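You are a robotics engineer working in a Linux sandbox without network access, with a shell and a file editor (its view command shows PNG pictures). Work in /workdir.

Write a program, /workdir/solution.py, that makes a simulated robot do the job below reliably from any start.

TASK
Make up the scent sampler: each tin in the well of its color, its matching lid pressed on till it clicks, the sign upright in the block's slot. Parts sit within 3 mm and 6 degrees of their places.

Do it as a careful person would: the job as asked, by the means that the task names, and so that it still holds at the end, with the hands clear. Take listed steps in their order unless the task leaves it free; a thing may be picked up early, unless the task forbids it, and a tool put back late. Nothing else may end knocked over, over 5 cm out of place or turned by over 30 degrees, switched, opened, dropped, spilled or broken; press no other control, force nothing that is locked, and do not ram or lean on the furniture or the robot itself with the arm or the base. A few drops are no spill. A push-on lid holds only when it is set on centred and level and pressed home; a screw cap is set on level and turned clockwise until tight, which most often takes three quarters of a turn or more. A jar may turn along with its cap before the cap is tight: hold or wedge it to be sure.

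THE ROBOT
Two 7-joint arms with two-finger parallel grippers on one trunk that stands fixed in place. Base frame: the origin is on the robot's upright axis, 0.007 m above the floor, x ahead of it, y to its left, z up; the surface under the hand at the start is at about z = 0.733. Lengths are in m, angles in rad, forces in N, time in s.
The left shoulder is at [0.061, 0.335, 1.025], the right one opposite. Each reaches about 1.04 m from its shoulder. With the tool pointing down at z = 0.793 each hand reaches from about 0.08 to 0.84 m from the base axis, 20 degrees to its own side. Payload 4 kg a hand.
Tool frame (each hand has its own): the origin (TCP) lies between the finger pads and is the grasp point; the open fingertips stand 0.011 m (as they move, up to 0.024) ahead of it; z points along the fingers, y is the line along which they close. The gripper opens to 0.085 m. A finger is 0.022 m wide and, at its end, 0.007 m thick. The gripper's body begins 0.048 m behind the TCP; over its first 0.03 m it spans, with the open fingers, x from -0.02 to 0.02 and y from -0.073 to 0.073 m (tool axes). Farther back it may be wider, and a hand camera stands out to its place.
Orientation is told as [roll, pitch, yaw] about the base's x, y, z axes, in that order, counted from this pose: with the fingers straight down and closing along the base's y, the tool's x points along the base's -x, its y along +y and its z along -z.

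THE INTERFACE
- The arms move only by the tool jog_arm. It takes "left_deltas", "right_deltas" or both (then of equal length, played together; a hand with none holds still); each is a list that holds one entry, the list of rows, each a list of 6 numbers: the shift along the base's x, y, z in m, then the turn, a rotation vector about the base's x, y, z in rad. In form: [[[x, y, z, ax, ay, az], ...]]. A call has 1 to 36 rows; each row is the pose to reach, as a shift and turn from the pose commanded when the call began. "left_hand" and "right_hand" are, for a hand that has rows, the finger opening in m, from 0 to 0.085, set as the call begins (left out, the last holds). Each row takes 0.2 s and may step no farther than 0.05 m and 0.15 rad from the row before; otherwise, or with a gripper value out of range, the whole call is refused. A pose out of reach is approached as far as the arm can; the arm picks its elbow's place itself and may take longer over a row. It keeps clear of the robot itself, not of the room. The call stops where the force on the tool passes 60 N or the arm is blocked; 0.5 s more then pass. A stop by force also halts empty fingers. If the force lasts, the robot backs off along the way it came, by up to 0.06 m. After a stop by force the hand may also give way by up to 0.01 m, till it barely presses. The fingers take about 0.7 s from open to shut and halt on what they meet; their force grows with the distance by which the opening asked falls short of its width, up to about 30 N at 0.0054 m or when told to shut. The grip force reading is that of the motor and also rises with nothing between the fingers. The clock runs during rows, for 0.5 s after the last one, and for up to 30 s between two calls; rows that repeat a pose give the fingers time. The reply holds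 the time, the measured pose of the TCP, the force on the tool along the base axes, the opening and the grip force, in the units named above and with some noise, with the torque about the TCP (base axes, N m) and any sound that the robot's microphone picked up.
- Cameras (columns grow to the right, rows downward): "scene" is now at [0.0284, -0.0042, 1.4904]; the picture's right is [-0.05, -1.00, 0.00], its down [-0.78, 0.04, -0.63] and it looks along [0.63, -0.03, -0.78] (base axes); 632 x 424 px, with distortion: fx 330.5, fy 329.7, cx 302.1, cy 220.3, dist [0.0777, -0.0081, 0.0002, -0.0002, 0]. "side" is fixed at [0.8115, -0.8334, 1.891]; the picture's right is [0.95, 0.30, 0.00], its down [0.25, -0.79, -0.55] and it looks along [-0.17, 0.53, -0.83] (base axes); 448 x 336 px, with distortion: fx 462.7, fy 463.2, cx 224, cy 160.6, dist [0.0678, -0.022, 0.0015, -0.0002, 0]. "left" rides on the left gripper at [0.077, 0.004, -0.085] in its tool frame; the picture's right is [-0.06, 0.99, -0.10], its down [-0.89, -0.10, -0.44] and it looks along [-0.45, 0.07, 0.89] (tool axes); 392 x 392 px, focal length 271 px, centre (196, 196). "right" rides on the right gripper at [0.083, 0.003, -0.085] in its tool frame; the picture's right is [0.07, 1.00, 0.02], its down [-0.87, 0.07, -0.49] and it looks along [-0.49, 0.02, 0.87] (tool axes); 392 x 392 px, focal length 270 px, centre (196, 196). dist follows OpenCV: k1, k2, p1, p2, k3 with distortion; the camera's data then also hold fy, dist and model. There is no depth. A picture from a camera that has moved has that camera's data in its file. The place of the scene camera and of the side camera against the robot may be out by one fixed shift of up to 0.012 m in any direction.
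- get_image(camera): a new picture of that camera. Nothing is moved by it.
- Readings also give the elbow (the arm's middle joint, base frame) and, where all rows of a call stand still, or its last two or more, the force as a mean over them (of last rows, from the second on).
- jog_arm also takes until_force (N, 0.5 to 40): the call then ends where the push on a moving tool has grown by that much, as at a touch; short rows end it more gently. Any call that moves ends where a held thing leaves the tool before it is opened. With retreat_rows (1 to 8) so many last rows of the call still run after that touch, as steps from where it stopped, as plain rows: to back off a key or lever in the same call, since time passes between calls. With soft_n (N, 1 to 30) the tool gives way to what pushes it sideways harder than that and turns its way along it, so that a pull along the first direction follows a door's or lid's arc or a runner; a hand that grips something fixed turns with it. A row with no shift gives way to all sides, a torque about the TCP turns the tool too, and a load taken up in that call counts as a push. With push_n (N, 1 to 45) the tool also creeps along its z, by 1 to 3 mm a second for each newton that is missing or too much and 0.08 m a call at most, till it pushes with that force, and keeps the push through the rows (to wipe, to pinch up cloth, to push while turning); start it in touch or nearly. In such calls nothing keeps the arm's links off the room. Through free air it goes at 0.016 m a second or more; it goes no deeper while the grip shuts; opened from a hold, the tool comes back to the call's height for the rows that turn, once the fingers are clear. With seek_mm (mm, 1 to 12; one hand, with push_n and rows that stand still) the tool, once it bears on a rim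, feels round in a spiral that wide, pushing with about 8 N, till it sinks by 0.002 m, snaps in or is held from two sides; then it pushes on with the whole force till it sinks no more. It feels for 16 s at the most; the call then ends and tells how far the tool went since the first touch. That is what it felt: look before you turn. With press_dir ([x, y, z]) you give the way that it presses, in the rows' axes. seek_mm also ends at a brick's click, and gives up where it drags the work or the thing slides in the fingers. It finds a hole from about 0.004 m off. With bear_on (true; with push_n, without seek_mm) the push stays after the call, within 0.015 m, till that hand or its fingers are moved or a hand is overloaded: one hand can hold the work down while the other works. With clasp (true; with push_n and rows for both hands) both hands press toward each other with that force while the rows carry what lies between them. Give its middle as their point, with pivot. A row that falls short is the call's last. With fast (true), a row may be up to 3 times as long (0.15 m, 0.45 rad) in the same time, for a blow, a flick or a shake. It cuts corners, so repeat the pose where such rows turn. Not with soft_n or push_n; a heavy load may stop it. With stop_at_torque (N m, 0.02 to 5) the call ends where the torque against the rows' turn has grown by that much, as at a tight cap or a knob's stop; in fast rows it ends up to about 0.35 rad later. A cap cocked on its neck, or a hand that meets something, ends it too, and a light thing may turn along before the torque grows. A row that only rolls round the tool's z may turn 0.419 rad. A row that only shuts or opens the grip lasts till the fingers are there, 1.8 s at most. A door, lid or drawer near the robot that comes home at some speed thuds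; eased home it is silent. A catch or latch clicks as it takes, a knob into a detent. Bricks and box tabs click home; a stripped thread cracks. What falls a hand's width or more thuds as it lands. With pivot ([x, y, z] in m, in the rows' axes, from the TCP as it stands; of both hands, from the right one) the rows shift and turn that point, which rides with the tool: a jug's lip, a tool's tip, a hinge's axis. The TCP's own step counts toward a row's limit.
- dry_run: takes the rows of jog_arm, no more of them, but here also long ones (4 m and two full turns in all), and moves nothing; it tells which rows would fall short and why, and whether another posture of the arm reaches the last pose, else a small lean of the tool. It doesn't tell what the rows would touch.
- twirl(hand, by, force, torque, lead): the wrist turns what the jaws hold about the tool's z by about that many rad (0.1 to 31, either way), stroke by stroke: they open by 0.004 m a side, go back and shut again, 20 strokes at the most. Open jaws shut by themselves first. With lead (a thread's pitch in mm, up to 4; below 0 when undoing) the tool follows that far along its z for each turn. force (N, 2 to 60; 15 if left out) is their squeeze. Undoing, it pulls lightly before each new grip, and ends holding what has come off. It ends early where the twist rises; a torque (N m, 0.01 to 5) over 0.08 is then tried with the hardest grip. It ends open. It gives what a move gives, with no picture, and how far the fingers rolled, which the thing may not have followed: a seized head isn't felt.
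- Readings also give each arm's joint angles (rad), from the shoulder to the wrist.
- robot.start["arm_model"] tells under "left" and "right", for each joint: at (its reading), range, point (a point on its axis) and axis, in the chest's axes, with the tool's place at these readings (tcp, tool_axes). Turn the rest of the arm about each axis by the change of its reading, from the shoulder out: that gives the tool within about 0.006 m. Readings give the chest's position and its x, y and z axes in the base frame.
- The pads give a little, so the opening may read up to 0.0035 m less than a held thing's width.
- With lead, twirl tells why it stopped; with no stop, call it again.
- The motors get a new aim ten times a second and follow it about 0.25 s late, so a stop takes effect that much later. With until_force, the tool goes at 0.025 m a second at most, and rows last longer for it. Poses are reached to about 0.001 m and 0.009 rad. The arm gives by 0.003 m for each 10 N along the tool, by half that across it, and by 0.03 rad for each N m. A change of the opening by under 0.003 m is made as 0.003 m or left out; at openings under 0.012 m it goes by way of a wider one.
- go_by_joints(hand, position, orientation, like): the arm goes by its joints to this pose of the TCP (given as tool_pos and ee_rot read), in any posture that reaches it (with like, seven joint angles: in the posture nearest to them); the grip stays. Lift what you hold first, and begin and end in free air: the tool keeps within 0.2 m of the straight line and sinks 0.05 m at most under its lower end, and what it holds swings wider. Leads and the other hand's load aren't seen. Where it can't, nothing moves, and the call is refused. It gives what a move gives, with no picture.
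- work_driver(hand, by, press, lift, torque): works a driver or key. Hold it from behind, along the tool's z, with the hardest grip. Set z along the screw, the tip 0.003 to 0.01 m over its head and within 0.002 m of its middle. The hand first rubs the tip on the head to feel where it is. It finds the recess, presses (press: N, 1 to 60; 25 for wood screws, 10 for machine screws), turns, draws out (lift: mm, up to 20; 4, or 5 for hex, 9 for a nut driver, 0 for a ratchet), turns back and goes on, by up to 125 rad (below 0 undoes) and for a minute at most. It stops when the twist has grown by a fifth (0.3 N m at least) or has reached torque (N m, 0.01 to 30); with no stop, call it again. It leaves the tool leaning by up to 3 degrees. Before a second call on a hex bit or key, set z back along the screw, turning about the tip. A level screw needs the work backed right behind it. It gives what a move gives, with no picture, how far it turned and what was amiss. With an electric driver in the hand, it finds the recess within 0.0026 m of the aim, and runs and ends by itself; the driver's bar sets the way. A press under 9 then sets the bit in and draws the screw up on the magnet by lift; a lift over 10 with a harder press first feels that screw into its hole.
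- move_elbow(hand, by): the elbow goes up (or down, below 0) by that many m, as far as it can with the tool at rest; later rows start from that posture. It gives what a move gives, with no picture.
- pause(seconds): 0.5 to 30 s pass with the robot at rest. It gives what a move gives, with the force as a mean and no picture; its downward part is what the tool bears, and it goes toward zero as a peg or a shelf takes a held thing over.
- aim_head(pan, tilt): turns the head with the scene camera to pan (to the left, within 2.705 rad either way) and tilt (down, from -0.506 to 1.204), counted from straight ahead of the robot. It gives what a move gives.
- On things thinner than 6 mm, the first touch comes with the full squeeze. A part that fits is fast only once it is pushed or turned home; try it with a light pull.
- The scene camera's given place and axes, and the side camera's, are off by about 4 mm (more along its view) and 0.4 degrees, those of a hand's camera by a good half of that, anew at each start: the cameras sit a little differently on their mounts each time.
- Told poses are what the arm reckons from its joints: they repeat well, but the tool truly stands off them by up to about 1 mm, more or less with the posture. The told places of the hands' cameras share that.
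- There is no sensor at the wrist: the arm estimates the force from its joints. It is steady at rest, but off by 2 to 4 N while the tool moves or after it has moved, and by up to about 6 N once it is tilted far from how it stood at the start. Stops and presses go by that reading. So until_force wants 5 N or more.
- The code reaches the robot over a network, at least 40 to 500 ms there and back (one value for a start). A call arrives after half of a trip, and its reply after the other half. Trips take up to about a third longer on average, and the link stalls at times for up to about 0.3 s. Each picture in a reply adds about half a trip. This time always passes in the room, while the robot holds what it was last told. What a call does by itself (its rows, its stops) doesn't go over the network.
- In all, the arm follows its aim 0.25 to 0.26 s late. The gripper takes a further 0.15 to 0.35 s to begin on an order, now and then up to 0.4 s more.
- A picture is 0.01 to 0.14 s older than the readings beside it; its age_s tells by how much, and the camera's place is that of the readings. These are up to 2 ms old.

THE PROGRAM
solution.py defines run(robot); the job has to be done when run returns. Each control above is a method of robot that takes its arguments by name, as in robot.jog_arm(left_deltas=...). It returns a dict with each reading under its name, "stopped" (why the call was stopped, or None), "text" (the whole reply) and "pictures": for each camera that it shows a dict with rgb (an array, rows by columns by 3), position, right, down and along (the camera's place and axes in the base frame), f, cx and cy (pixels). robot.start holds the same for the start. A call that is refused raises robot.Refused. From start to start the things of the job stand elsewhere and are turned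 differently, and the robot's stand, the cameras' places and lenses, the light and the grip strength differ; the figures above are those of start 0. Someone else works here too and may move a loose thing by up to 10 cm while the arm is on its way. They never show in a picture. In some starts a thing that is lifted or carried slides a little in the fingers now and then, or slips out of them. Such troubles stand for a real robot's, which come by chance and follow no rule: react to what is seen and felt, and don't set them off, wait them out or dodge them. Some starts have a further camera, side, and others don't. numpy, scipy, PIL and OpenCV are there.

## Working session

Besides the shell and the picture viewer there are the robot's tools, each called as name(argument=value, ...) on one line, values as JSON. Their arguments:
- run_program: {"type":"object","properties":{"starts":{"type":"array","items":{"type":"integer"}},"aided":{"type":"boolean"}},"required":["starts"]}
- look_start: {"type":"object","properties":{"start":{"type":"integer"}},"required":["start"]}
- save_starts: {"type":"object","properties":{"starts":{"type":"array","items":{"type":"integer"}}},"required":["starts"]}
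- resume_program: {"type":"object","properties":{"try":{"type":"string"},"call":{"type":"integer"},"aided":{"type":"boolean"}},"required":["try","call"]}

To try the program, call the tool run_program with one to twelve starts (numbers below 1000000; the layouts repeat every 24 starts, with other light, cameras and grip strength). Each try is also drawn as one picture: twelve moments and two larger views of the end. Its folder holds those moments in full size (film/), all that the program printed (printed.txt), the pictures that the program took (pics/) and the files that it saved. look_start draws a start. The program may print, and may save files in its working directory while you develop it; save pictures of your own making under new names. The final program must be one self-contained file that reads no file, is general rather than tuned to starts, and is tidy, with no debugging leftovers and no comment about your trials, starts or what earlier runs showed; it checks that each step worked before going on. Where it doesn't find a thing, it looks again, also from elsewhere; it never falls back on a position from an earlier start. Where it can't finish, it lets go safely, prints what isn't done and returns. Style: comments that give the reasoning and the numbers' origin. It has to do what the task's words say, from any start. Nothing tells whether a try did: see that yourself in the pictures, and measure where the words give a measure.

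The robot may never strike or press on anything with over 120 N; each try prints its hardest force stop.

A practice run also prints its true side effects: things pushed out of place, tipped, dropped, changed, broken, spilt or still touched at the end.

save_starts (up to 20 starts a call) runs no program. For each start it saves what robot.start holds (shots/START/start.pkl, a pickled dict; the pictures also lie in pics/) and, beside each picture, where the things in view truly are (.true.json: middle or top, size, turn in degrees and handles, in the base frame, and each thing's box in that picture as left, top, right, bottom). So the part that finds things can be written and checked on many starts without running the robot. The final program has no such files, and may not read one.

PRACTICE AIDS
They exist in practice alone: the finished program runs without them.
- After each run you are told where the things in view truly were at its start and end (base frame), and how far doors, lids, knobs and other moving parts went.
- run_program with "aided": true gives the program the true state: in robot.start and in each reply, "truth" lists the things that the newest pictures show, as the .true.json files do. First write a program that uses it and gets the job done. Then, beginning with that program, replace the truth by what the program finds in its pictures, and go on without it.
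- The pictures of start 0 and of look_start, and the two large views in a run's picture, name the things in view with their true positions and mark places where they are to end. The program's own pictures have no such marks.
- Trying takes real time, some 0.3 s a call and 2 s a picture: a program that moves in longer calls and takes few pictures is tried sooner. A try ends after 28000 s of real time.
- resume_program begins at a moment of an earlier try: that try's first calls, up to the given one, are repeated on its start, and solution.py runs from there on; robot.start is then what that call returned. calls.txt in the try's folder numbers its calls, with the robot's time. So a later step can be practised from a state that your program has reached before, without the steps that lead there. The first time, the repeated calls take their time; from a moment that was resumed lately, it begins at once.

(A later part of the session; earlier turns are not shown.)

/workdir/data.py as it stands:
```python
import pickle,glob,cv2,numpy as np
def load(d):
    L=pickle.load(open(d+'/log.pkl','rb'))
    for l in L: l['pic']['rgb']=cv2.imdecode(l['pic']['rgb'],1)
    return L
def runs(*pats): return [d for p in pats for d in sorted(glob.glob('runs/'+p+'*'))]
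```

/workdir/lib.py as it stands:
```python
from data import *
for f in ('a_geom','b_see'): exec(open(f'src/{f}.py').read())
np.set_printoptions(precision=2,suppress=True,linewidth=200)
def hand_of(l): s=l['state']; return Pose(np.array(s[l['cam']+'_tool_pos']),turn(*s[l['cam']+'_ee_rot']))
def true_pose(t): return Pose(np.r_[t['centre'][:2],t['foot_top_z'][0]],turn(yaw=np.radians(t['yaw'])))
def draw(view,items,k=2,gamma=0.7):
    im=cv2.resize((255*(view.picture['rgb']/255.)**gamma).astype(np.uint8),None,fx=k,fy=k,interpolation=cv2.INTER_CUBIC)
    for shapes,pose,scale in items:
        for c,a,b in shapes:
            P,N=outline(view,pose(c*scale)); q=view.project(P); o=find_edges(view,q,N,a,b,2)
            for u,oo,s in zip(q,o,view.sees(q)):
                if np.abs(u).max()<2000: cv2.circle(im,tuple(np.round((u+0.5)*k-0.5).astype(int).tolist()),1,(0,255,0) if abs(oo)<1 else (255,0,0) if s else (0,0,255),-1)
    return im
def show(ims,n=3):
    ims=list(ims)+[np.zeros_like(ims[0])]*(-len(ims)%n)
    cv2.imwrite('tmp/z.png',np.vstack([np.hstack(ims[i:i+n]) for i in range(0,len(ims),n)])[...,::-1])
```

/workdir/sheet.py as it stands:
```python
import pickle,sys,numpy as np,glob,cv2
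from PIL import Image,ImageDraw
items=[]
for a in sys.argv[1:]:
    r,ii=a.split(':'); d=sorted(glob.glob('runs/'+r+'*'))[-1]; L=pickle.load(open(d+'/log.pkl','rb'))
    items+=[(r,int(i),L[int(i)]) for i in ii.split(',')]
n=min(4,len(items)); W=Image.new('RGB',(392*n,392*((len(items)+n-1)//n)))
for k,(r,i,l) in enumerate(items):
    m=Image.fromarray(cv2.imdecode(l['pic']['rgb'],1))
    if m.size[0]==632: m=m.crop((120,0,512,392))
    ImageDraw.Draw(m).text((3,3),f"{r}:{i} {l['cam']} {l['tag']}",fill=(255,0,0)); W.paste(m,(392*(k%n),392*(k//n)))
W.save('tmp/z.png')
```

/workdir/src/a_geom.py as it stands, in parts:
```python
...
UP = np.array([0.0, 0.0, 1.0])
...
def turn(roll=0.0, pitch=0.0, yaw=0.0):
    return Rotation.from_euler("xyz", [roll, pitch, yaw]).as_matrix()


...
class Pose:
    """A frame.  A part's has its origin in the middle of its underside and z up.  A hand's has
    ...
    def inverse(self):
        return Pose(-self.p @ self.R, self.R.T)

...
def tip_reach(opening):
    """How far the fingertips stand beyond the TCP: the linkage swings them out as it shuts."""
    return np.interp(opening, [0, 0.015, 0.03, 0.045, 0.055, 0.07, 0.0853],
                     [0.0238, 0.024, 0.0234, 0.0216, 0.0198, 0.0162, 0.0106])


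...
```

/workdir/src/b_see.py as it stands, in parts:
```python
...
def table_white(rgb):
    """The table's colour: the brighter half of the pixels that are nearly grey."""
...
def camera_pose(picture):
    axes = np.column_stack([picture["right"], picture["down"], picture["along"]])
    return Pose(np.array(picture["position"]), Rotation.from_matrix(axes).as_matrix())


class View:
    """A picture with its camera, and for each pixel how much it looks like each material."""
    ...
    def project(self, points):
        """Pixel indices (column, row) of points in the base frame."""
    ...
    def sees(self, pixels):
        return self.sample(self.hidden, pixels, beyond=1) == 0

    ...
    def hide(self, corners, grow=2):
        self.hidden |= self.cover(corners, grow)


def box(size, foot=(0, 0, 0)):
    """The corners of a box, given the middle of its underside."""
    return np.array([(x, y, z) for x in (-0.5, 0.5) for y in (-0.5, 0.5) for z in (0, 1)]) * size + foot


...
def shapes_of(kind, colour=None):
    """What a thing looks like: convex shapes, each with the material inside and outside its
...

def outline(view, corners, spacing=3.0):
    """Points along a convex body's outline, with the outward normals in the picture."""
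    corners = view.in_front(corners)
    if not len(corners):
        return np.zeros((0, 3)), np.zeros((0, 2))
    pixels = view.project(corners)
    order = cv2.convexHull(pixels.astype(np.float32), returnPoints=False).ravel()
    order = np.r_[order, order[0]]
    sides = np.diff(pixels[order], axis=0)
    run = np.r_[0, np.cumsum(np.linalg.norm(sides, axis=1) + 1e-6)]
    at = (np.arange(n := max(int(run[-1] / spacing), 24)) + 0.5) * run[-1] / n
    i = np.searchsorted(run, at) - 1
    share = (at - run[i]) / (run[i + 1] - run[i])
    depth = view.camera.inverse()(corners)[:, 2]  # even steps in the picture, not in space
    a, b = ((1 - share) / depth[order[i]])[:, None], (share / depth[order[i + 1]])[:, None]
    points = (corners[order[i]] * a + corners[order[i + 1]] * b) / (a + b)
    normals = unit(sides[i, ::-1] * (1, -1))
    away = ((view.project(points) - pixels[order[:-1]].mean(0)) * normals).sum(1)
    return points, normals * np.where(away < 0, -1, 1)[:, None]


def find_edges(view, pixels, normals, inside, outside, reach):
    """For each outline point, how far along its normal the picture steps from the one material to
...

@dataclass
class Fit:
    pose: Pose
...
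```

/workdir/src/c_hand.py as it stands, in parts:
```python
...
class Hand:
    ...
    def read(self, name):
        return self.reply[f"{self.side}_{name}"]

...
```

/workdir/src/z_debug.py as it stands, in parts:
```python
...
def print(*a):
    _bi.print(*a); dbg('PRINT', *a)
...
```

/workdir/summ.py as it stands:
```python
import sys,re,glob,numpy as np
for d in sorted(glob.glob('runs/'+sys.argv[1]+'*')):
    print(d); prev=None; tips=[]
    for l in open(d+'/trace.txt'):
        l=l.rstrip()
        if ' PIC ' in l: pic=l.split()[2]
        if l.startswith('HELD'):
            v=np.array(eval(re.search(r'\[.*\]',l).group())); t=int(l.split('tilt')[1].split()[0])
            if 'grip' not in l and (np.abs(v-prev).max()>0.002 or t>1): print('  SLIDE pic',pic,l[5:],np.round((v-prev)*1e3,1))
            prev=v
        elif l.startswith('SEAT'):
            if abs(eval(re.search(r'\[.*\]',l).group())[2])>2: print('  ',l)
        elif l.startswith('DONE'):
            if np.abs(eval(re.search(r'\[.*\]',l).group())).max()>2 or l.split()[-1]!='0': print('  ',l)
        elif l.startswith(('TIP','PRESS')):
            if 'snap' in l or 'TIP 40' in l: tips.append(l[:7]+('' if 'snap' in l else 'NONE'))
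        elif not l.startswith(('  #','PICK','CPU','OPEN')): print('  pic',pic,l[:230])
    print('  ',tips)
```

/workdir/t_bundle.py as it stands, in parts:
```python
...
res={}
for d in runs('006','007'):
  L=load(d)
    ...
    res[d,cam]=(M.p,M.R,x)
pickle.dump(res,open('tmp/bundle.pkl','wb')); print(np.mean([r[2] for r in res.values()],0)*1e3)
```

```bash
cd /workdir; python3 summ.py 008 | cut -c1-220; grep -n -B14 -A3 TROUBLE runs/008_start5/trace.txt | head -40 | cut -c1-200
```

```text
runs/008_start10
  pic 45 MOVED ('lid', 'green') [0.876, -0.142, 0.749] [0.81, -0.119, 0.749]
  pic 73 SIGN left 0.1745 0.0
  SLIDE pic 77 lift ('sign', '') [-0.0015, -0.0006, -0.0367] tilt 10 hand 9.8002 0.0032 [-0.1 -0.7 -0.8]
   ['TIP 20 ', 'TIP 20 ', 'TIP 20 ', 'TIP 15 ', 'TIP 20 ']
runs/008_start11
  SLIDE pic 8 over ('tin', 'purple') [0.0004, -0.0, -0.0234] tilt 0 hand 0.2562 0.0456 [ 0.9  0.  -2.1]
   SEAT ('tin', 'purple') [-0.3852, 1.3093, 6.3178]
  pic 30 MOVED ('tin', 'blue') [0.56, 0.13, 0.743] [0.61, 0.116, 0.743]
  pic 68 SIGN right 0.0 0.0
   ['PRESS18', 'TIP 20 ', 'TIP 20 ', 'TIP 20 ', 'TIP 20 ']
runs/008_start12
  SLIDE pic 59 over ('lid', 'pink') [0.0003, 0.0003, -0.0108] tilt 0 hand 0.2562 0.0548 [0.3 0.4 3.2]
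  pic 68 SIGN right 0.1047 0.0
  SLIDE pic 72 lift ('sign', '') [-0.0003, 0.0003, -0.0365] tilt 6 hand 5.9015 0.0032 [ 0.1 -0.2  0.4]
   ['TIP 20 ', 'TIP 25 ', 'TIP 25 ', 'TIP 15 ', 'TIP 20 ']
runs/008_start14
  pic 75 SIGN right 0.0698 0.5236
  SLIDE pic 79 lift ('sign', '') [0.0166, 0.0003, -0.0348] tilt 4 hand 30.8673 0.0032 [ 0.3 -0.1  0.1]
   SEAT ('sign', '') [-0.649, 0.4296, -2.4086]
   DONE ('sign', '') [4.251, -0.5704, 0.1914] 7
   ['TIP 20 ', 'TIP 20 ', 'TIP 20 ', 'TIP 25 ', 'PRESS18']
runs/008_start15
  SLIDE pic 18 near ('tin', 'green') [0.0003, 0.0002, -0.0209] tilt 0 hand 0.1146 0.0499 [ 0.9 -0.8  2.2]
   SEAT ('tin', 'green') [0.0979, -0.7779, -2.6354]
  pic 72 SIGN right 0.0698 0.0
  SLIDE pic 76 lift ('sign', '') [0.0013, 0.0003, -0.0374] tilt 3 hand 3.5328 0.0032 [0.3 0.5 0.5]
   DONE ('sign', '') [-4.4557, 0.2368, -0.2406] 7
   ['TIP 20 ', 'TIP 25 ', 'TIP 25 ', 'TIP 25 ', 'TIP 15 ']
runs/008_start16
  pic 64 Traceback (most recent call last):
  pic 64   File "solution.py", line 432, in run
  pic 64     try: _run(spy)
  pic 64          ~~~~^^^^^
  pic 64   File "solution.py", line 394, in run
  pic 64     def run(robot): Job(robot).go()
  pic 64                     ~~~~~~~~~~~~~^^
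  pic 64   File "solution.py", line 388, in go
  pic 64     s.sign() if key[0]=='sign' else s.do(key); break
  pic 64     ~~~~~~^^
  pic 64   File "solution.py", line 360, in sign
  pic 64     _,h,g,hold,lean,pitch=min(out,key=lambda x:x[0]); dbg('SIGN',h.side,lean,pitch)
  pic 64                           ~~~^^^^^^^^^^^^^^^^^^^^^^^
  pic 64 ValueError: min() iterable argument is empty
  pic 64 
   ['TIP 25 ', 'TIP 15 ', 'TIP 25 ', 'TIP 25 ', 'TIP 20 ']
runs/008_start4
  SLIDE pic 13 over ('tin', 'green') [-0.0009, -0.0, -0.0252] tilt 0 hand 0.4011 0.0488 [-0.7 -0.5 -4.6]
  SLIDE pic 27 over ('tin', 'pink') [0.001, 0.0001, -0.0225] tilt 1 hand 0.4171 0.0488 [-0.5  0.1 -2.2]
  pic 32 TROUBLE ('tin', 'blue') the right arm fell short: stopped in row 1 (right hand): the held thing left the tool; the commanded pose is now the measured one {'name': 'blue tin candle', 'centre': [0.382, 0.123, 0.76
  pic 33 NOW {'name': 'blue tin candle', 'centre': [0.382, 0.123, 0.762], 'size': [0.05, 0.05, 0.037], 'yaw': 121.0, 'tilt': 0, 'foot_top_z': [0.744, 0.781]}
  pic 70 SIGN right 0.0 0.1745
   ['TIP 20 ', 'PRESS18', 'PRESS18', 'TIP 20 ', 'TIP 20 ']
runs/008_start5
  SLIDE pic 18 over ('tin', 'yellow') [-0.0006, -0.0001, -0.0227] tilt 0 hand 0.2865 0.0483 [-0.6  0.1 -2.7]
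  pic 23 TROUBLE ('tin', 'pink') the left arm fell short: stopped in row 2 (left hand): the held thing left the tool; the commanded pose is now the measured one {'name': 'pink tin candle', 'centre': [0.775, 0.298, 0.765]
  pic 24 NOW {'name': 'pink tin candle', 'centre': [0.775, 0.298, 0.765], 'size': [0.049, 0.049, 0.036], 'yaw': -93.0, 'tilt': 90, 'foot_top_z': [0.732, 0.799]}
   SEAT ('lid', 'pink') [-0.3614, 0.3557, -8.0052]
   DONE ('lid', 'pink') [0.3153, 0.8015, -15.3014] 0
  pic 63 SIGN left 0.1396 0.5236
  SLIDE pic 67 lift ('sign', '') [0.0144, 0.0003, -0.0322] tilt 8 hand 31.219 0.0027 [ 0.2  0.3 -0.3]
   ['TIP 20 ', 'TIP 20 ', 'TIP 20 ', 'TIP 40 NONE', 'TIP 20 ']
runs/008_start6
  SLIDE pic 8 over ('tin', 'purple') [-0.0001, 0.0001, -0.0223] tilt 0 hand 0.2562 0.0497 [ 0.1  0.9 -2.6]
   SEAT ('tin', 'purple') [0.5032, 0.4842, -2.6622]
   DONE ('lid', 'green') [2.4273, 0.8565, -0.3789] 0
  pic 68 SIGN right 0.0349 0.0
  SLIDE pic 72 lift ('sign', '') [0.0016, -0.0005, -0.0357] tilt 2 hand 2.1575 0.0031 [0.2 0.3 0.5]
   ['TIP 25 ', 'TIP 25 ', 'TIP 20 ', 'TIP 20 ', 'TIP 25 ']
runs/008_start9
  pic 6 MOVED ('tin', 'purple') [0.491, 0.277, 0.746] [0.459, 0.217, 0.746]
  pic 14 TROUBLE ('tin', 'green') the left arm fell short: stopped in row 1 (left hand): the held thing left the tool; the commanded pose is now the measured one {'name': 'green tin candle', 'centre': [0.588, 0.224, 0.76
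  pic 15 NOW {'name': 'green tin candle', 'centre': [0.588, 0.224, 0.765], 'size': [0.052, 0.052, 0.038], 'yaw': -160.0, 'tilt': 0, 'foot_top_z': [0.746, 0.784]}
  pic 73 SIGN right 0.0698 0.1745
  SLIDE pic 77 lift ('sign', '') [0.0053, -0.0004, -0.0357] tilt 4 hand 10.7813 0.0032 [-0.2 -0.4  1.3]
   ['TIP 20 ', 'TIP 20 ', 'TIP 20 ', 'TIP 15 ', 'TIP 25 ']
98-DONE ('tin', 'yellow') [-0.2438, 0.1444, 0.0029] 0
99-PICK ('tin', 'pink') left [0.0, 0.0, 1.5708] 2.4756
100-  #81 l 116.6 1  [0.6625, 0.0181, 0.8797] [0.0, 0.004, 1.62] F [-2.0, -1.6, -0.9] w 0.0657 0.2 j [-0.5, 0.6, 0.9]
101-  #82 l 119.4 7 {'left_hand': 0.0651} [0.7621, 0.2984, 0.8809] [-0.002, -0.002, 1.569] F [-3.3, -0.4, -1.9] w 0.0657 0.1 j [-0.5, 0.4, 1.4]
102-  #83 l 120.1 1  [0.7671, 0.2984, 0.8425] [-0.005, -0.001, 1.571] F [-0.9, -1.1, 0.6] w 0.0657 0.3 j [-0.5, 0.4, 1.4]
103-  #84 PIC 21 left pic<pick<do<go
104-  #85 l 121.0 1  [0.7675, 0.2979, 0.8056] [-0.005, -0.001, 1.571] F [-2.7, -1.9, 0.8] w 0.0657 0.7 j [-0.5, 0.5, 1.4]
105-  #86 l 123.6 6 {'until_force': 8} [0.7663, 0.2991, 0.7788] [-0.002, -0.002, 1.571] F [-1.9, -2.7, 1.3] w 0.0657 0.1 j [-0.5, 0.5, 1.4]
106-  #87 l 125.5 1 {'left_hand': 0.0} [0.7664, 0.2989, 0.7791] [-0.002, -0.002, 1.571] F [-2.2, -2.3, 1.7] w 0.0492 30.5 j [-0.5, 0.5, 1.4]
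107-  #88 PIC 22 left pic<inhand<pick<do
108-HELD grip ('tin', 'pink') [0.0001, -0.0006, -0.0201] tilt 0 hand 0.1621 0.0492
109-  #89 l 126.4 1  [0.7653, 0.2981, 0.8072] [0.0, -0.002, 1.569] F [-1.2, -2.9, -0.7] w 0.0492 30.6 j [-0.5, 0.5, 1.4]
110-  #90 l 127.7 2  [0.7623, 0.299, 0.8906] [0.003, 0.004, 1.571] F [-1.7, 0.7, -0.4] w 0.036 1.6 j [-0.5, 0.3, 1.4] stopped in row 2 (left hand): the held thing left the tool; the commanded pose is 
111-  #91 PIC 23 left pic<go<run<run
112:TROUBLE ('tin', 'pink') the left arm fell short: stopped in row 2 (left hand): the held thing left the tool; the commanded pose is now the measured one {'name': 'pink tin candle', 'centre': [0.775
113-  #92 l 129.7 1 {'left_hand': 0.085} [0.7623, 0.2986, 0.8905] [0.003, 0.004, 1.571] F [-1.8, 0.6, -0.4] w 0.0852 0.1 j [-0.5, 0.3, 1.4]
114-  #93 l 133.9 13  [0.2804, 0.6199, 0.9597] [0.002, 0.0, 3.14] F [-1.9, -2.6, 1.9] w 0.0852 0.0 j [-0.2, 1.9, 0.9]
115-  #94 l 135.4 1  [0.2794, 0.6197, 0.9611] [0.0, 0.0, 3.14] F [-1.6, -2.2, 0.8] w 0.0852 0.0 j [-0.2, 1.9, 0.9]
```

```bash
cd /workdir; python3 sheet.py 008_start5:23,24 008_start4:32,13 008_start14:77,78,80,82,83,84 008_start4:64,65; grep -B3 'left the tool' runs/008_start{4,9}/trace.txt | cut -c18-190; tail -32 runs/008_start15/trace.txt | grep -v PIC | cut -c1-190
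```

```text
race.txt-  #127 PIC 31 right pic<inhand<pick<do
race.txt-HELD grip ('tin', 'blue') [0.0005, -0.0004, -0.0202] tilt 0 hand 0.3085 0.0496
race.txt-  #128 r 173.4 1  [0.4006, 0.1301, 0.8121] [-0.002, 0.005, 1.569] F [0.7, 0.9, 0.1] w 0.048 1.2 j [0.4, 1.3, -2.2]
race.txt:  #129 r 174.1 1  [0.4005, 0.1295, 0.8225] [-0.002, 0.005, 1.569] F [0.7, 1.2, -1.0] w 0.0 8.3 j [0.4, 1.3, -2.2] stopped in row 1 (right hand): the held thing left
race.txt-  #130 PIC 32 right pic<go<run<run
race.txt:TROUBLE ('tin', 'blue') the right arm fell short: stopped in row 1 (right hand): the held thing left the tool; the commanded pose is now the measured one {'name': '

race.txt-  #54 PIC 13 left pic<inhand<pick<do
race.txt-HELD grip ('tin', 'green') [0.0003, -0.0007, -0.0193] tilt 0 hand 0.0 0.0515
race.txt-  #55 l 90.6 1  [0.5754, 0.2248, 0.8148] [0.0, -0.002, 1.571] F [0.0, -0.4, -1.6] w 0.052 0.0 j [-0.8, 1.5, 0.8]
race.txt:  #56 l 91.4 1  [0.5754, 0.2249, 0.8246] [0.0, 0.0, 1.572] F [-0.6, 0.2, -0.7] w 0.0 1.9 j [-0.8, 1.5, 0.8] stopped in row 1 (left hand): the held thing left the to
race.txt-  #57 PIC 14 left pic<go<run<run
race.txt:TROUBLE ('tin', 'green') the left arm fell short: stopped in row 1 (left hand): the held thing left the tool; the commanded pose is now the measured one {'name': 'g
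  #321 r 611.2 1 {'right_hand': 0.06} [0.785, -0.3057, 0.9005] [0.061, 0.009, -1.358] F [-0.5, -0.9, -0.3] w 0.0603 0.1 j [-0.4, 0.2, 1.7]
  #322 r 612.5 1  [0.7862, -0.3057, 0.8821] [0.061, 0.009, -1.358] F [0.5, -1.2, -0.2] w 0.0603 0.0 j [-0.4, 0.3, 1.7]
  #324 r 616.1 9 {'until_force': 8} [0.7895, -0.3051, 0.8362] [0.061, 0.009, -1.358] F [0.6, -0.4, 1.3] w 0.0603 0.1 j [-0.4, 0.4, 1.7]
  #326 r 619.8 1 {'right_hand': 0.0} [0.7887, -0.3058, 0.8368] [0.063, 0.009, -1.358] F [0.9, 0.5, 1.7] w 0.0032 34.7 j [-0.4, 0.4, 1.7]
HELD grip ('sign', '') [0.001, -0.0002, -0.0379] tilt 4 hand 3.6462 0.0032
  #328 r 623.0 7  [0.7863, -0.3056, 0.8713] [0.061, 0.009, -1.358] F [-0.2, -0.4, -0.1] w 0.0032 35.1 j [-0.4, 0.3, 1.7]
HELD lift ('sign', '') [0.0013, 0.0003, -0.0374] tilt 3 hand 3.5328 0.0032
  #330 r 627.0 10  [0.7091, -0.1255, 0.8741] [-0.007, 0.005, -1.78] F [0.9, -1.4, -0.6] w 0.0032 34.6 j [-0.3, 0.6, 1.0]
HELD over ('sign', '') [0.0009, -0.0007, -0.0371] tilt 0 hand 0.4929 0.0032
  #332 r 629.2 2  [0.7106, -0.1251, 0.8612] [-0.007, 0.007, -1.78] F [-0.5, -1.0, -0.7] w 0.0032 34.4 j [-0.3, 0.6, 1.0]
HELD near ('sign', '') [0.0013, -0.0001, -0.0372] tilt 0 hand 0.5672 0.0032
  #334 r 634.2 17 {'until_force': 8} [0.7113, -0.1249, 0.845] [-0.007, 0.009, -1.78] F [0.0, 0.4, 1.2] w 0.0032 35.1 j [-0.3, 0.7, 1.0] stopped in row 16 (right hand): touch
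SEAT ('sign', '') [-0.2557, -0.1632, 0.6594]
HELD seat ('sign', '') [0.0015, 0.0002, -0.037] tilt 0 hand 0.6533 0.0032
  #336 r 636.6 1 {'right_hand': 0.03} [0.7107, -0.1251, 0.8448] [-0.007, 0.007, -1.78] F [0.1, 0.5, 0.0] w 0.0299 0.1 j [-0.3, 0.7, 1.0]
OPEN {'name': 'sampler sign', 'centre': [0.706, -0.125, 0.808], 'size': [0.123, 0.003, 0.087], 'yaw': 78.0, 'tilt': 7, 'foot_top_z': [0.764, 0.851]}
  #338 r 639.4 5  [0.7109, -0.1248, 0.8853] [-0.007, 0.007, -1.78] F [0.3, 0.9, -1.1] w 0.0299 0.2 j [-0.3, 0.6, 1.0]
DONE ('sign', '') [-4.4557, 0.2368, -0.2406] 7
  #340 r 641.4 1  [0.7109, -0.1252, 0.89] [-0.007, 0.009, -1.78] F [-0.3, 0.8, -0.2] w 0.0299 0.0 j [-0.3, 0.6, 1.0]
  #341 r 646.2 15  [0.2811, -0.6194, 0.9701] [-0.005, 0.009, -3.138] F [0.6, -0.1, 0.2] w 0.0299 0.1 j [0.1, 1.9, 1.0]
  #342 r 648.2 1  [0.2797, -0.6204, 0.9698] [-0.005, 0.009, -3.14] F [0.6, 0.1, 0.3] w 0.0299 0.1 j [0.1, 1.9, 1.0]
CPU 2.4723
```

View /workdir/tmp/z.png

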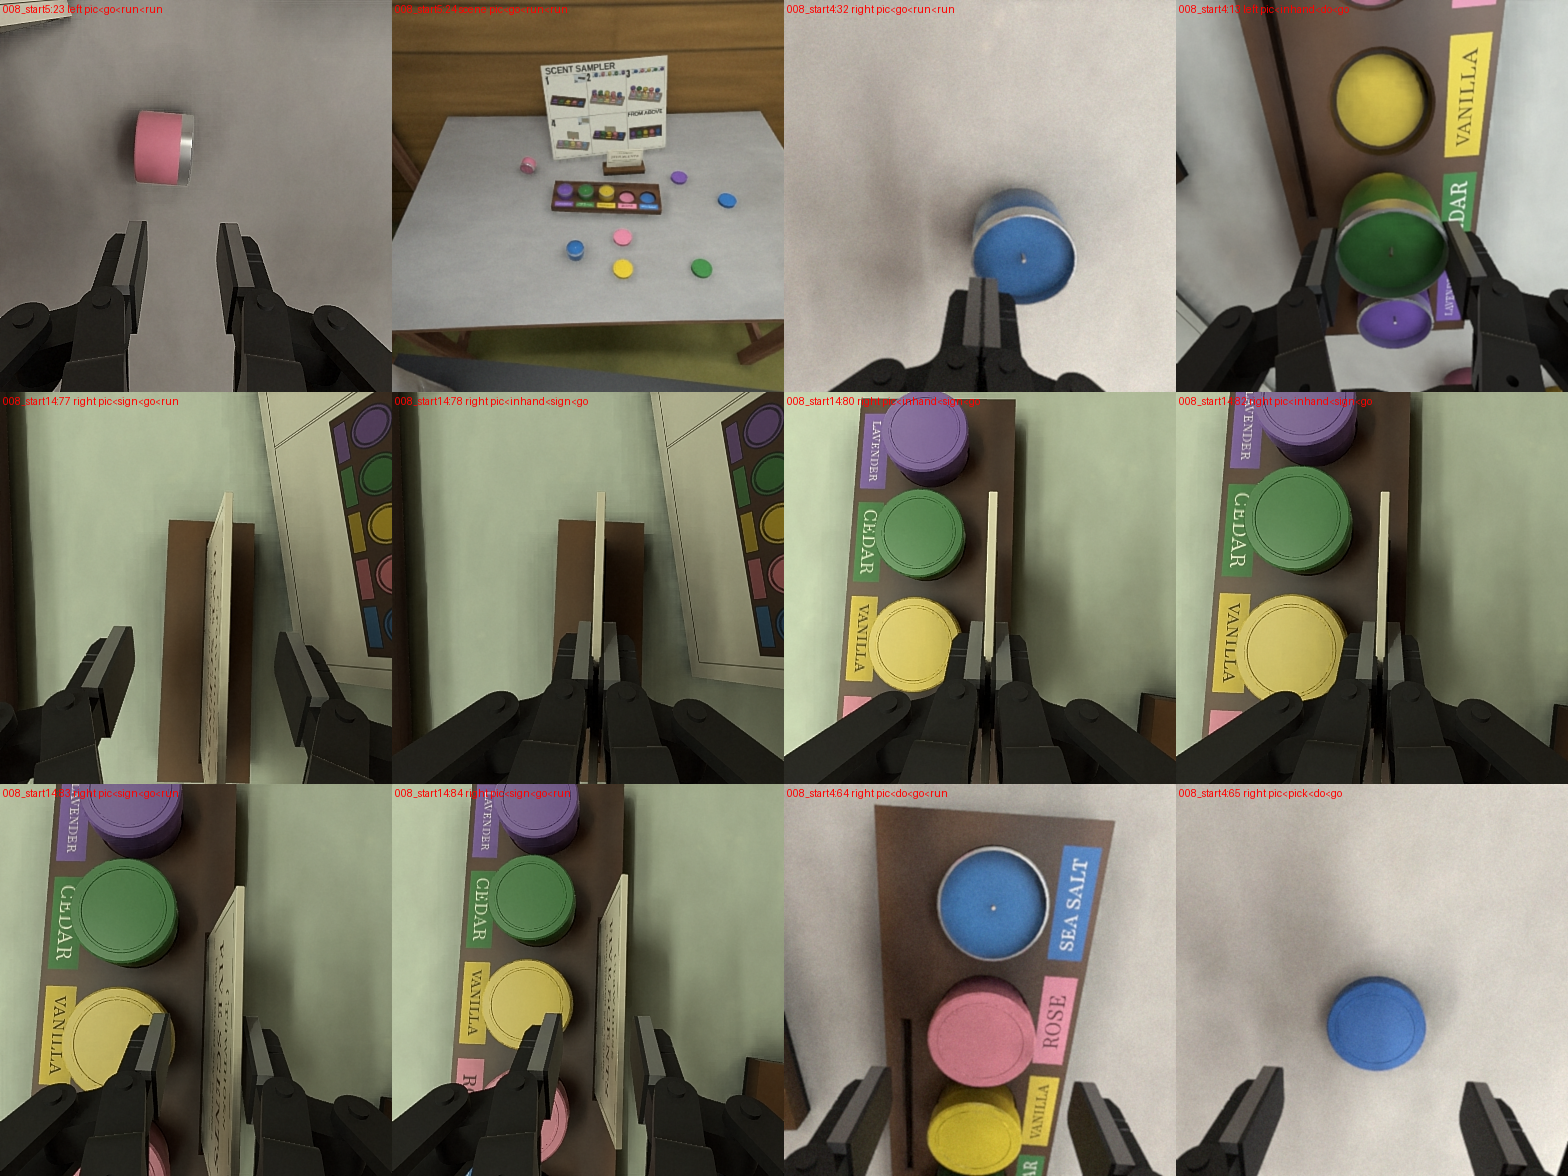

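```bash
cd /workdir; sed -i "s/runs('006','007')/runs('006','007','008')/" t_bundle.py; time python3 t_bundle.py | cut -c1-130
```

```text
006_start1 left 19 mount [ 2.01 -1.13  0.91 -2.25 -2.17 -1.58] blk [-0.94  0.07  0.05  5.01 -0.16] geo [ 0.01  0.01 -0.2  -0.23 -0
006_start1 right 49 mount [ 1.02 -0.57  7.55 -3.17  6.01 -0.12] blk [-0.5   0.57  0.09  3.86 -3.14] geo [ 0.2   0.01  0.32  0.13 -
006_start8 left 37 mount [-1.82 -0.64 -2.57 -1.86 -1.19 -1.34] blk [ 0.33 -0.11 -0.07  4.76 -6.74] geo [ 0.26 -0.41  0.26  0.24 -0
006_start8 right 18 mount [ 3.51  0.53 -1.87 -5.09  1.35  0.23] blk [ 0.53  0.25 -0.05  3.27 -4.99] geo [ 0.13 -0.41  0.06  0.13 -
007_start13 right 45 mount [-2.03  3.15 -4.24  4.34  2.34  5.85] blk [ 0.1   0.86 -0.09 -5.69 -0.5 ] geo [ 0.15 -0.05 -0.03 -0.13 
007_start18 left 31 mount [-0.88 -1.34  0.42 -1.51  8.84 -0.76] blk [-0.83 -0.5   0.12 -2.31 -1.02] geo [ 0.1   0.   -0.05 -0.07 -
007_start18 right 39 mount [-1.45  1.47 -2.87  2.32  1.09  0.93] blk [-0.04 -0.5   0.03 -1.61 -1.96] geo [ 0.08 -0.18  0.09  0.08 
007_start2 left 27 mount [-1.32 -1.34 -1.68 -2.44  0.93  0.93] blk [-1.01 -0.92 -0.06  0.06 -2.9 ] geo [ 0.2   0.04  0.34  0.17 -0
007_start2 right 24 mount [-0.02 -0.41  0.49  0.61  2.29  3.62] blk [-0.45 -0.29  0.08  0.93 -0.23] geo [ 0.08 -0.04 -0.14 -0.16 -
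007_start20 right 52 mount [-0.51 -0.32  0.74 -0.85 -2.44  1.95] blk [ 0.7  -0.17  0.08 -1.69 -2.54] geo [ 0.15 -0.08  0.15  0.1  
007_start7 left 23 mount [-1.8   1.87  1.62  1.11  3.93 -0.78] blk [ 0.07  0.61  0.11  6.41 -3.63] geo [ 0.14 -0.11 -0.14 -0.13 -0
007_start7 right 33 mount [ -3.18  11.02 -43.58   0.19   3.26   1.33] blk [10.99  0.4  44.54  5.9  -2.35] geo [ 0.11 -0.06  0.04  
008_start10 left 46 mount [-0.38  0.7   1.09 -1.75  1.5  -0.97] blk [-0.23  0.48 -0.11 -3.99 -0.09] geo [ 0.06 -0.04 -0.22 -0.25 -
008_start10 right 18 mount [ 1.39 -1.79  3.56 -1.49 -1.9   1.01] blk [ 0.16 -0.58  0.06 -4.46 -2.71] geo [ 0.09 -0.03 -0.18 -0.23 
008_start11 right 12 mount [-0.54  0.19 -2.34 -6.1   0.73  4.54] blk [-0.04 -0.02 -0.05  4.99 -2.05] geo [ 0.12 -0.14  0.1   0.04 
008_start12 left 15 mount [-1.34 -0.33 -0.5  -2.29  2.89  0.51] blk [-0.21  0.02 -0.02 -7.41  1.22] geo [ 0.12  0.04 -0.18 -0.25 -
008_start12 right 39 mount [ -3.36   8.13 -14.98  -0.71   0.46   0.2 ] blk [-0.07  3.84 15.69 -4.57 -1.02] geo [ 0.11 -0.06 -0.   
008_start14 left 44 mount [-1.23 -4.19 -0.58  0.94 -1.21 -3.28] blk [-0.63  0.37 -1.09 -1.38 -1.98] geo [ 0.2  -0.06 -0.03 -0.16 -
008_start15 right 49 mount [ 0.8  -0.82 -6.35 -2.95 -1.28  3.37] blk [ 0.73  0.26  1.7  -3.43 -1.25] geo [ 0.17 -0.1  -0.08 -0.13 
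008_start16 right 36 mount [-0.85  0.71  2.29  0.83  4.17  3.33] blk [ 0.02  0.09  0.22 -2.7  -1.29] geo [ 0.06  0.06 -0.14 -0.21 
008_start4 right 39 mount [ 0.15  0.    1.15  4.13 -2.21 -0.01] blk [-0.51  0.08  0.08  2.61 -1.87] geo [ 0.11 -0.07  0.24  0.08 -
008_start5 left 35 mount [-1.    7.2  -4.43 14.07  3.28 -2.45] blk [-1.35 -0.15  4.98 -3.58  1.62] geo [ 0.09 -1.22 -0.13  0.13  3
008_start5 right 18 mount [-0.24  1.11 -6.28  0.73 -1.47 -0.74] blk [ 0.14 -0.71 -0.09 -5.99 -3.84] geo [ 0.12 -0.14  0.04  0.04 -
008_start6 left 18 mount [-2.9  -0.42 -0.33  2.96  1.37 -1.21] blk [-1.71 -0.28  0.05  1.46 -4.45] geo [ 0.11 -0.15 -0.04 -0.04 -0
008_start6 right 41 mount [ -0.87  12.64 -35.75   1.56   3.19   0.63] blk [-1.31  0.66 34.09  0.36 -1.71] geo [ 0.02 -0.07 -0.18 -
008_start9 left 24 mount [-1.49 -0.26 -1.94  0.26 -2.88 -4.96] blk [ 0.15 -0.5  -0.09  3.46 -2.94] geo [ 0.1  -0.02 -0.14 -0.23 -0
008_start9 right 32 mount [-0.41 -1.73  0.79 -1.08 -3.59 -0.49] blk [ 0.12  0.48  0.08  3.57 -1.94] geo [ 0.1  -0.04 -0.18 -0.23 -
[-0.69  1.24 -4.06  0.02  1.01  0.36  0.16  0.16  3.72 -0.08 -2.02  0.12 -0.12 -0.01 -0.06 -0.14]
real	1m3.679s
user	1m32.465s
sys	0m0.976s
```

```bash
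cd /workdir; cat > t_pad.py <<'E'
from lib import *
R=pickle.load(open('tmp/bundle.pkl','rb')); A={-1:[],1:[]}; F={-1:[],1:[]}; tins=[]; lids=[]
st=0.0001
X,Z=np.meshgrid(np.arange(-0.018,0.018,st),np.arange(-0.008,0.042,st))
for (d,cam),(mp,mR,x) in R.items():
    if abs(x[8])>0.0003: continue
    L=load(d); ls=[l for l in L if l['cam']==cam]; w=table_white(ls[1]['pic']['rgb']); M=Pose(mp,mR); C=Pose(x[:3],turn(*x[3:6]))
    l=ls[1]; v=View(l['pic'],M@C,w); wd=l['state'][cam+'_width']
    for s in(-1,1):
        q=v.project(np.stack([X,X*0+s*wd/2,Z-tip_reach(wd)],-1)).astype(np.float32); A[s].append(cv2.remap(v.rgb,q[...,0],q[...,1],cv2.INTER_CUBIC))
        q=v.project(np.stack([X*0-0.011,X+s*wd/2,Z-tip_reach(wd)],-1)).astype(np.float32); F[s].append(cv2.remap(v.rgb,q[...,0],q[...,1],cv2.INTER_CUBIC))
ims=[]
for D in(A,F):
  for s in(-1,1):
    a=(255*np.clip(np.median(D[s],0),0,1)**0.6).astype(np.uint8)
    for xx in ((-0.011,0.011) if D is A else (0,s*0.007)): a[::4,int(round((xx+0.018)/st))]=(255,0,0)
    a[80,::4]=(255,0,0); ims.append(a)
    g=np.array(D[s]).mean(3)
    def edge(p): dd=np.abs(np.diff(ndimage.gaussian_filter1d(p,3,axis=1),axis=1)); return dd.argmax(1)+0.5
    if D is A: 
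        for nm,e in (('tip x-5',edge(g[:,:200,125:135].mean(2))*0.1-8),('tip x+5',edge(g[:,:200,225:235].mean(2))*0.1-8),('far z8',edge(g[:,155:165,200:].mean(1))*0.1+2),('far z22',edge(g[:,295:305,200:].mean(1))*0.1+2)): print(s,nm,np.percentile(e,[15,50,85]))
    else: print(s,'front tip',np.percentile(edge(g[:,:200,180+s*35-5:180+s*35+5].mean(2))*0.1-8,[15,50,85]))
show(ims,4)
E
python3 t_pad.py
```

```text
-1 tip x-5 [-1.25 -0.35  0.85]
-1 tip x+5 [-1.05 -0.25  1.05]
-1 far z8 [ 9.45 10.25 11.15]
-1 far z22 [ 9.05 10.35 12.05]
1 tip x-5 [-1.65 -0.95 -0.15]
1 tip x+5 [-1.35 -0.85 -0.05]
1 far z8 [10.45 10.95 11.45]
1 far z22 [10.55 11.05 12.45]
-1 front tip [1.95 2.35 3.15]
1 front tip [1.95 2.65 3.15]
```

View /workdir/tmp/z.png

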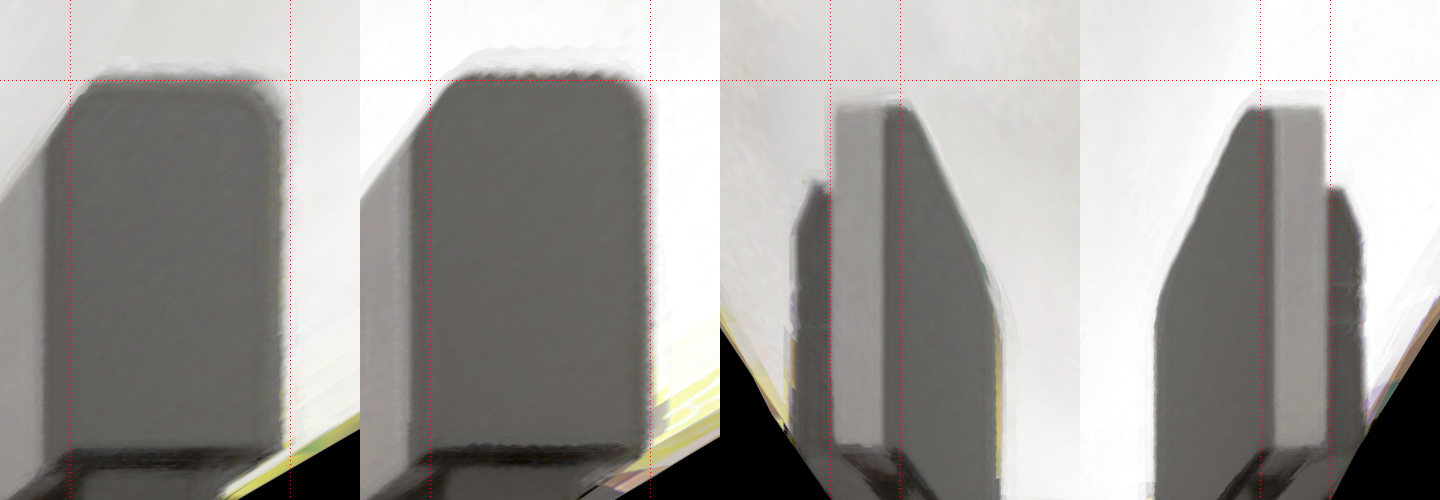

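```bash
cd /workdir; python3 - <<'E'
s=open('src/b_see.py').read()
s=s[:s.index('@dataclass\nclass Fit')]
s+='''def adjust(sights, doubt, reaches):
    """Change some unknowns till outlines lie on the pictures' edges.  `sights(change)` lists
    (view, shapes, pose, scale); `doubt` is how far each unknown may be out, and zero holds it fixed.
    Gives the change and the share of the outline in sight that ends up on an edge."""
    spread = np.diag(np.array(doubt, float))[np.flatnonzero(doubt)]
    x = np.zeros(len(spread))

    def misses(x):
        return np.concatenate([(view.project(pose(e[:, :3] * scale)) * e[:, 3:5]).sum(1) - e[:, 5]
                               for (view, _, pose, scale), e in zip(sights(x @ spread), edges)])

    for reach in reaches:
        edges = [edges_of(*sight, reach) for sight in sights(x @ spread)]
        in_sight = sum(map(len, edges))
        edges = [e[np.isfinite(e[:, 5])] for e in edges]
        if sum(map(len, edges)) < 8:
            return x @ spread, 0.0
        for _ in range(4):
            miss = misses(x)
            slopes = np.column_stack([(misses(x + 0.01 * e) - miss) / 0.01 for e in np.eye(len(x))])
            # Stray edges count little.  Neighbouring points share their errors, so that each is
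            # worth about as much as a measurement to one pixel.
            weighted = slopes.T / (1 + (miss / (0.3 * reach)) ** 2)
            x = x - np.linalg.solve(weighted @ slopes + np.eye(len(x)), weighted @ miss + x)
    return x @ spread, (np.abs(misses(x)) < 1.2).sum() / in_sight


def edges_of(view, shapes, pose, scale, reach):
    """A row for each outline point in sight: its place on the model, its normal in the picture,
    and where along that normal the edge lies."""
    rows = []
    for corners, inside, outside in shapes:
        points, normals = outline(view, pose(corners * scale))
        pixels = view.project(points)
        offset = find_edges(view, pixels, normals, inside, outside, reach)
        edges = np.c_[pose.inverse()(points) / scale, normals, (pixels * normals).sum(1) + offset]
        rows.append(edges[view.sees(pixels)])
    return np.vstack(rows)


def nudge(change):
    return Pose(change[:3], turn(*change[3:6]))


def fit(view, shapes, pose, scale, doubt, reaches=(8, 4, 2, 2)):
    """Fit one model to one picture.  `doubt` is along and about the model's x, y and z, then in
    its scale.  Gives the pose, the scale and the share of the outline that was matched."""
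    def sights(change):
        return [(view, shapes, pose @ nudge(change), scale * (1 + change[6]))]

    change, share = adjust(sights, doubt, reaches)
    return *sights(change)[0][2:], share
'''
s=s.replace('''def outline(view''','''def pad_shapes(opening):
    """The finger pads: 22 by 37.5 by 6.3 mm, the corners at the tip rounded by 4 mm."""
    a = np.linspace(0, np.pi / 2, 5)
    x, z = np.r_[0.007 + 0.004 * np.sin(a), 0.011], np.r_[0.004 - 0.004 * np.cos(a), 0.0375]
    face = np.c_[np.r_[x, -x], np.zeros(12), np.r_[z, z] - tip_reach(opening)]
    return [(np.vstack([face + (0, side * (opening / 2 + y), 0) for y in (0, 0.0063)]), "dark", None)
            for side in (-1, 1)]


def outline(view''')
open('src/b_see.py','w').write(s)
E
cat > t_shape.py <<'E'
from lib import *
R=pickle.load(open('tmp/bundle.pkl','rb')); out={'tin':[],'lid':[]}; ims=[]; pads=[]
for (d,cam),(mp,mR,x) in R.items():
    if abs(x[8])>0.0003: continue
    L=load(d); ls=[l for l in L if l['cam']==cam]; w=table_white(ls[1]['pic']['rgb']); M=Pose(mp,mR); C=nudge(x)
    s=L[0]['T']['sampler block']['size'][0]/0.344
    l=ls[1]; v=View(l['pic'],M@C,w); wd=l['state'][cam+'_width']
    for sg in(-1,1): v.hide(box((0.024,0.03,0.05),(0,sg*(wd/2+0.021),-tip_reach(wd)+0.003)),1); v.hide(box((0.03,0.04,0.03),(0,sg*(wd/2+0.015),-tip_reach(wd)+0.034)),1)
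    p,_,sh=fit(v,pad_shapes(wd),Pose(np.zeros(3)),1,[.003]*3+[0]*4); pads.append(np.r_[p.p*1e3,sh])
    for a,b in zip(ls,ls[1:]):
        if not b['tag'].startswith('pic<inhand<pick'): continue
        H=hand_of(b); n=min((k for k in b['T'] if ' tin ' in k),key=lambda k:np.linalg.norm(b['T'][k]['centre']-H.p)); col=n.split()[0]; kind='lid' if 'lid' in n else 'tin'
        P=Pose(true_pose(a['T'][n]).p,turn(yaw=H.yaw)); v=View(a['pic'],camera_pose(a['pic'])@C,w); S=shapes_of(kind,col)
        def sights(c): return [(v,[sh],P@Pose(np.r_[c[:2],c[2+2*i]]),s*(1+c[3+2*i])) for i,sh in enumerate(S)]
        c,sh=adjust(sights,[.002,.002,0,.02]+[.002,.02]*(len(S)-1),(6,3,2,2)); out[kind].append(np.r_[c*1e3,sh])
        if len(out[kind])%9==0:
            q=v.project(P(UP*0.015)).astype(int); p,_,_=fit(v,S,P,s,[.002,.002,0,0,0,0,0]); im=draw(v,[(S,p,s)],3)
            if q.min()>65: ims.append(im[(q[1]-65)*3:(q[1]+65)*3,(q[0]-65)*3:(q[0]+65)*3])
print('pads',np.median(pads,0),np.std(pads,0))
for k,o in out.items(): print(k,len(o)); print(np.percentile(o,[5,50,95],axis=0))
show(ims[:12],4)
E
python3 t_shape.py
```

```text
pads [-0.17 -0.23 -0.31  0.97] [0.31 0.31 0.6  0.08]
tin 87
[[ -0.73  -1.22   0.   -32.     3.01 -55.2   -1.46  -4.6    0.55]
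 [  0.1   -0.17   0.   -15.55   7.91 -40.52  -1.04   4.26   0.65]
 [  1.49   0.91   0.    -3.51   9.62  17.31  -0.3    9.5    0.69]]
lid 82
[[ -1.15  -0.74   0.   -22.85   0.81]
 [ -0.45  -0.07   0.   -15.25   0.99]
 [  0.6    0.92   0.    -8.25   1.  ]]
```

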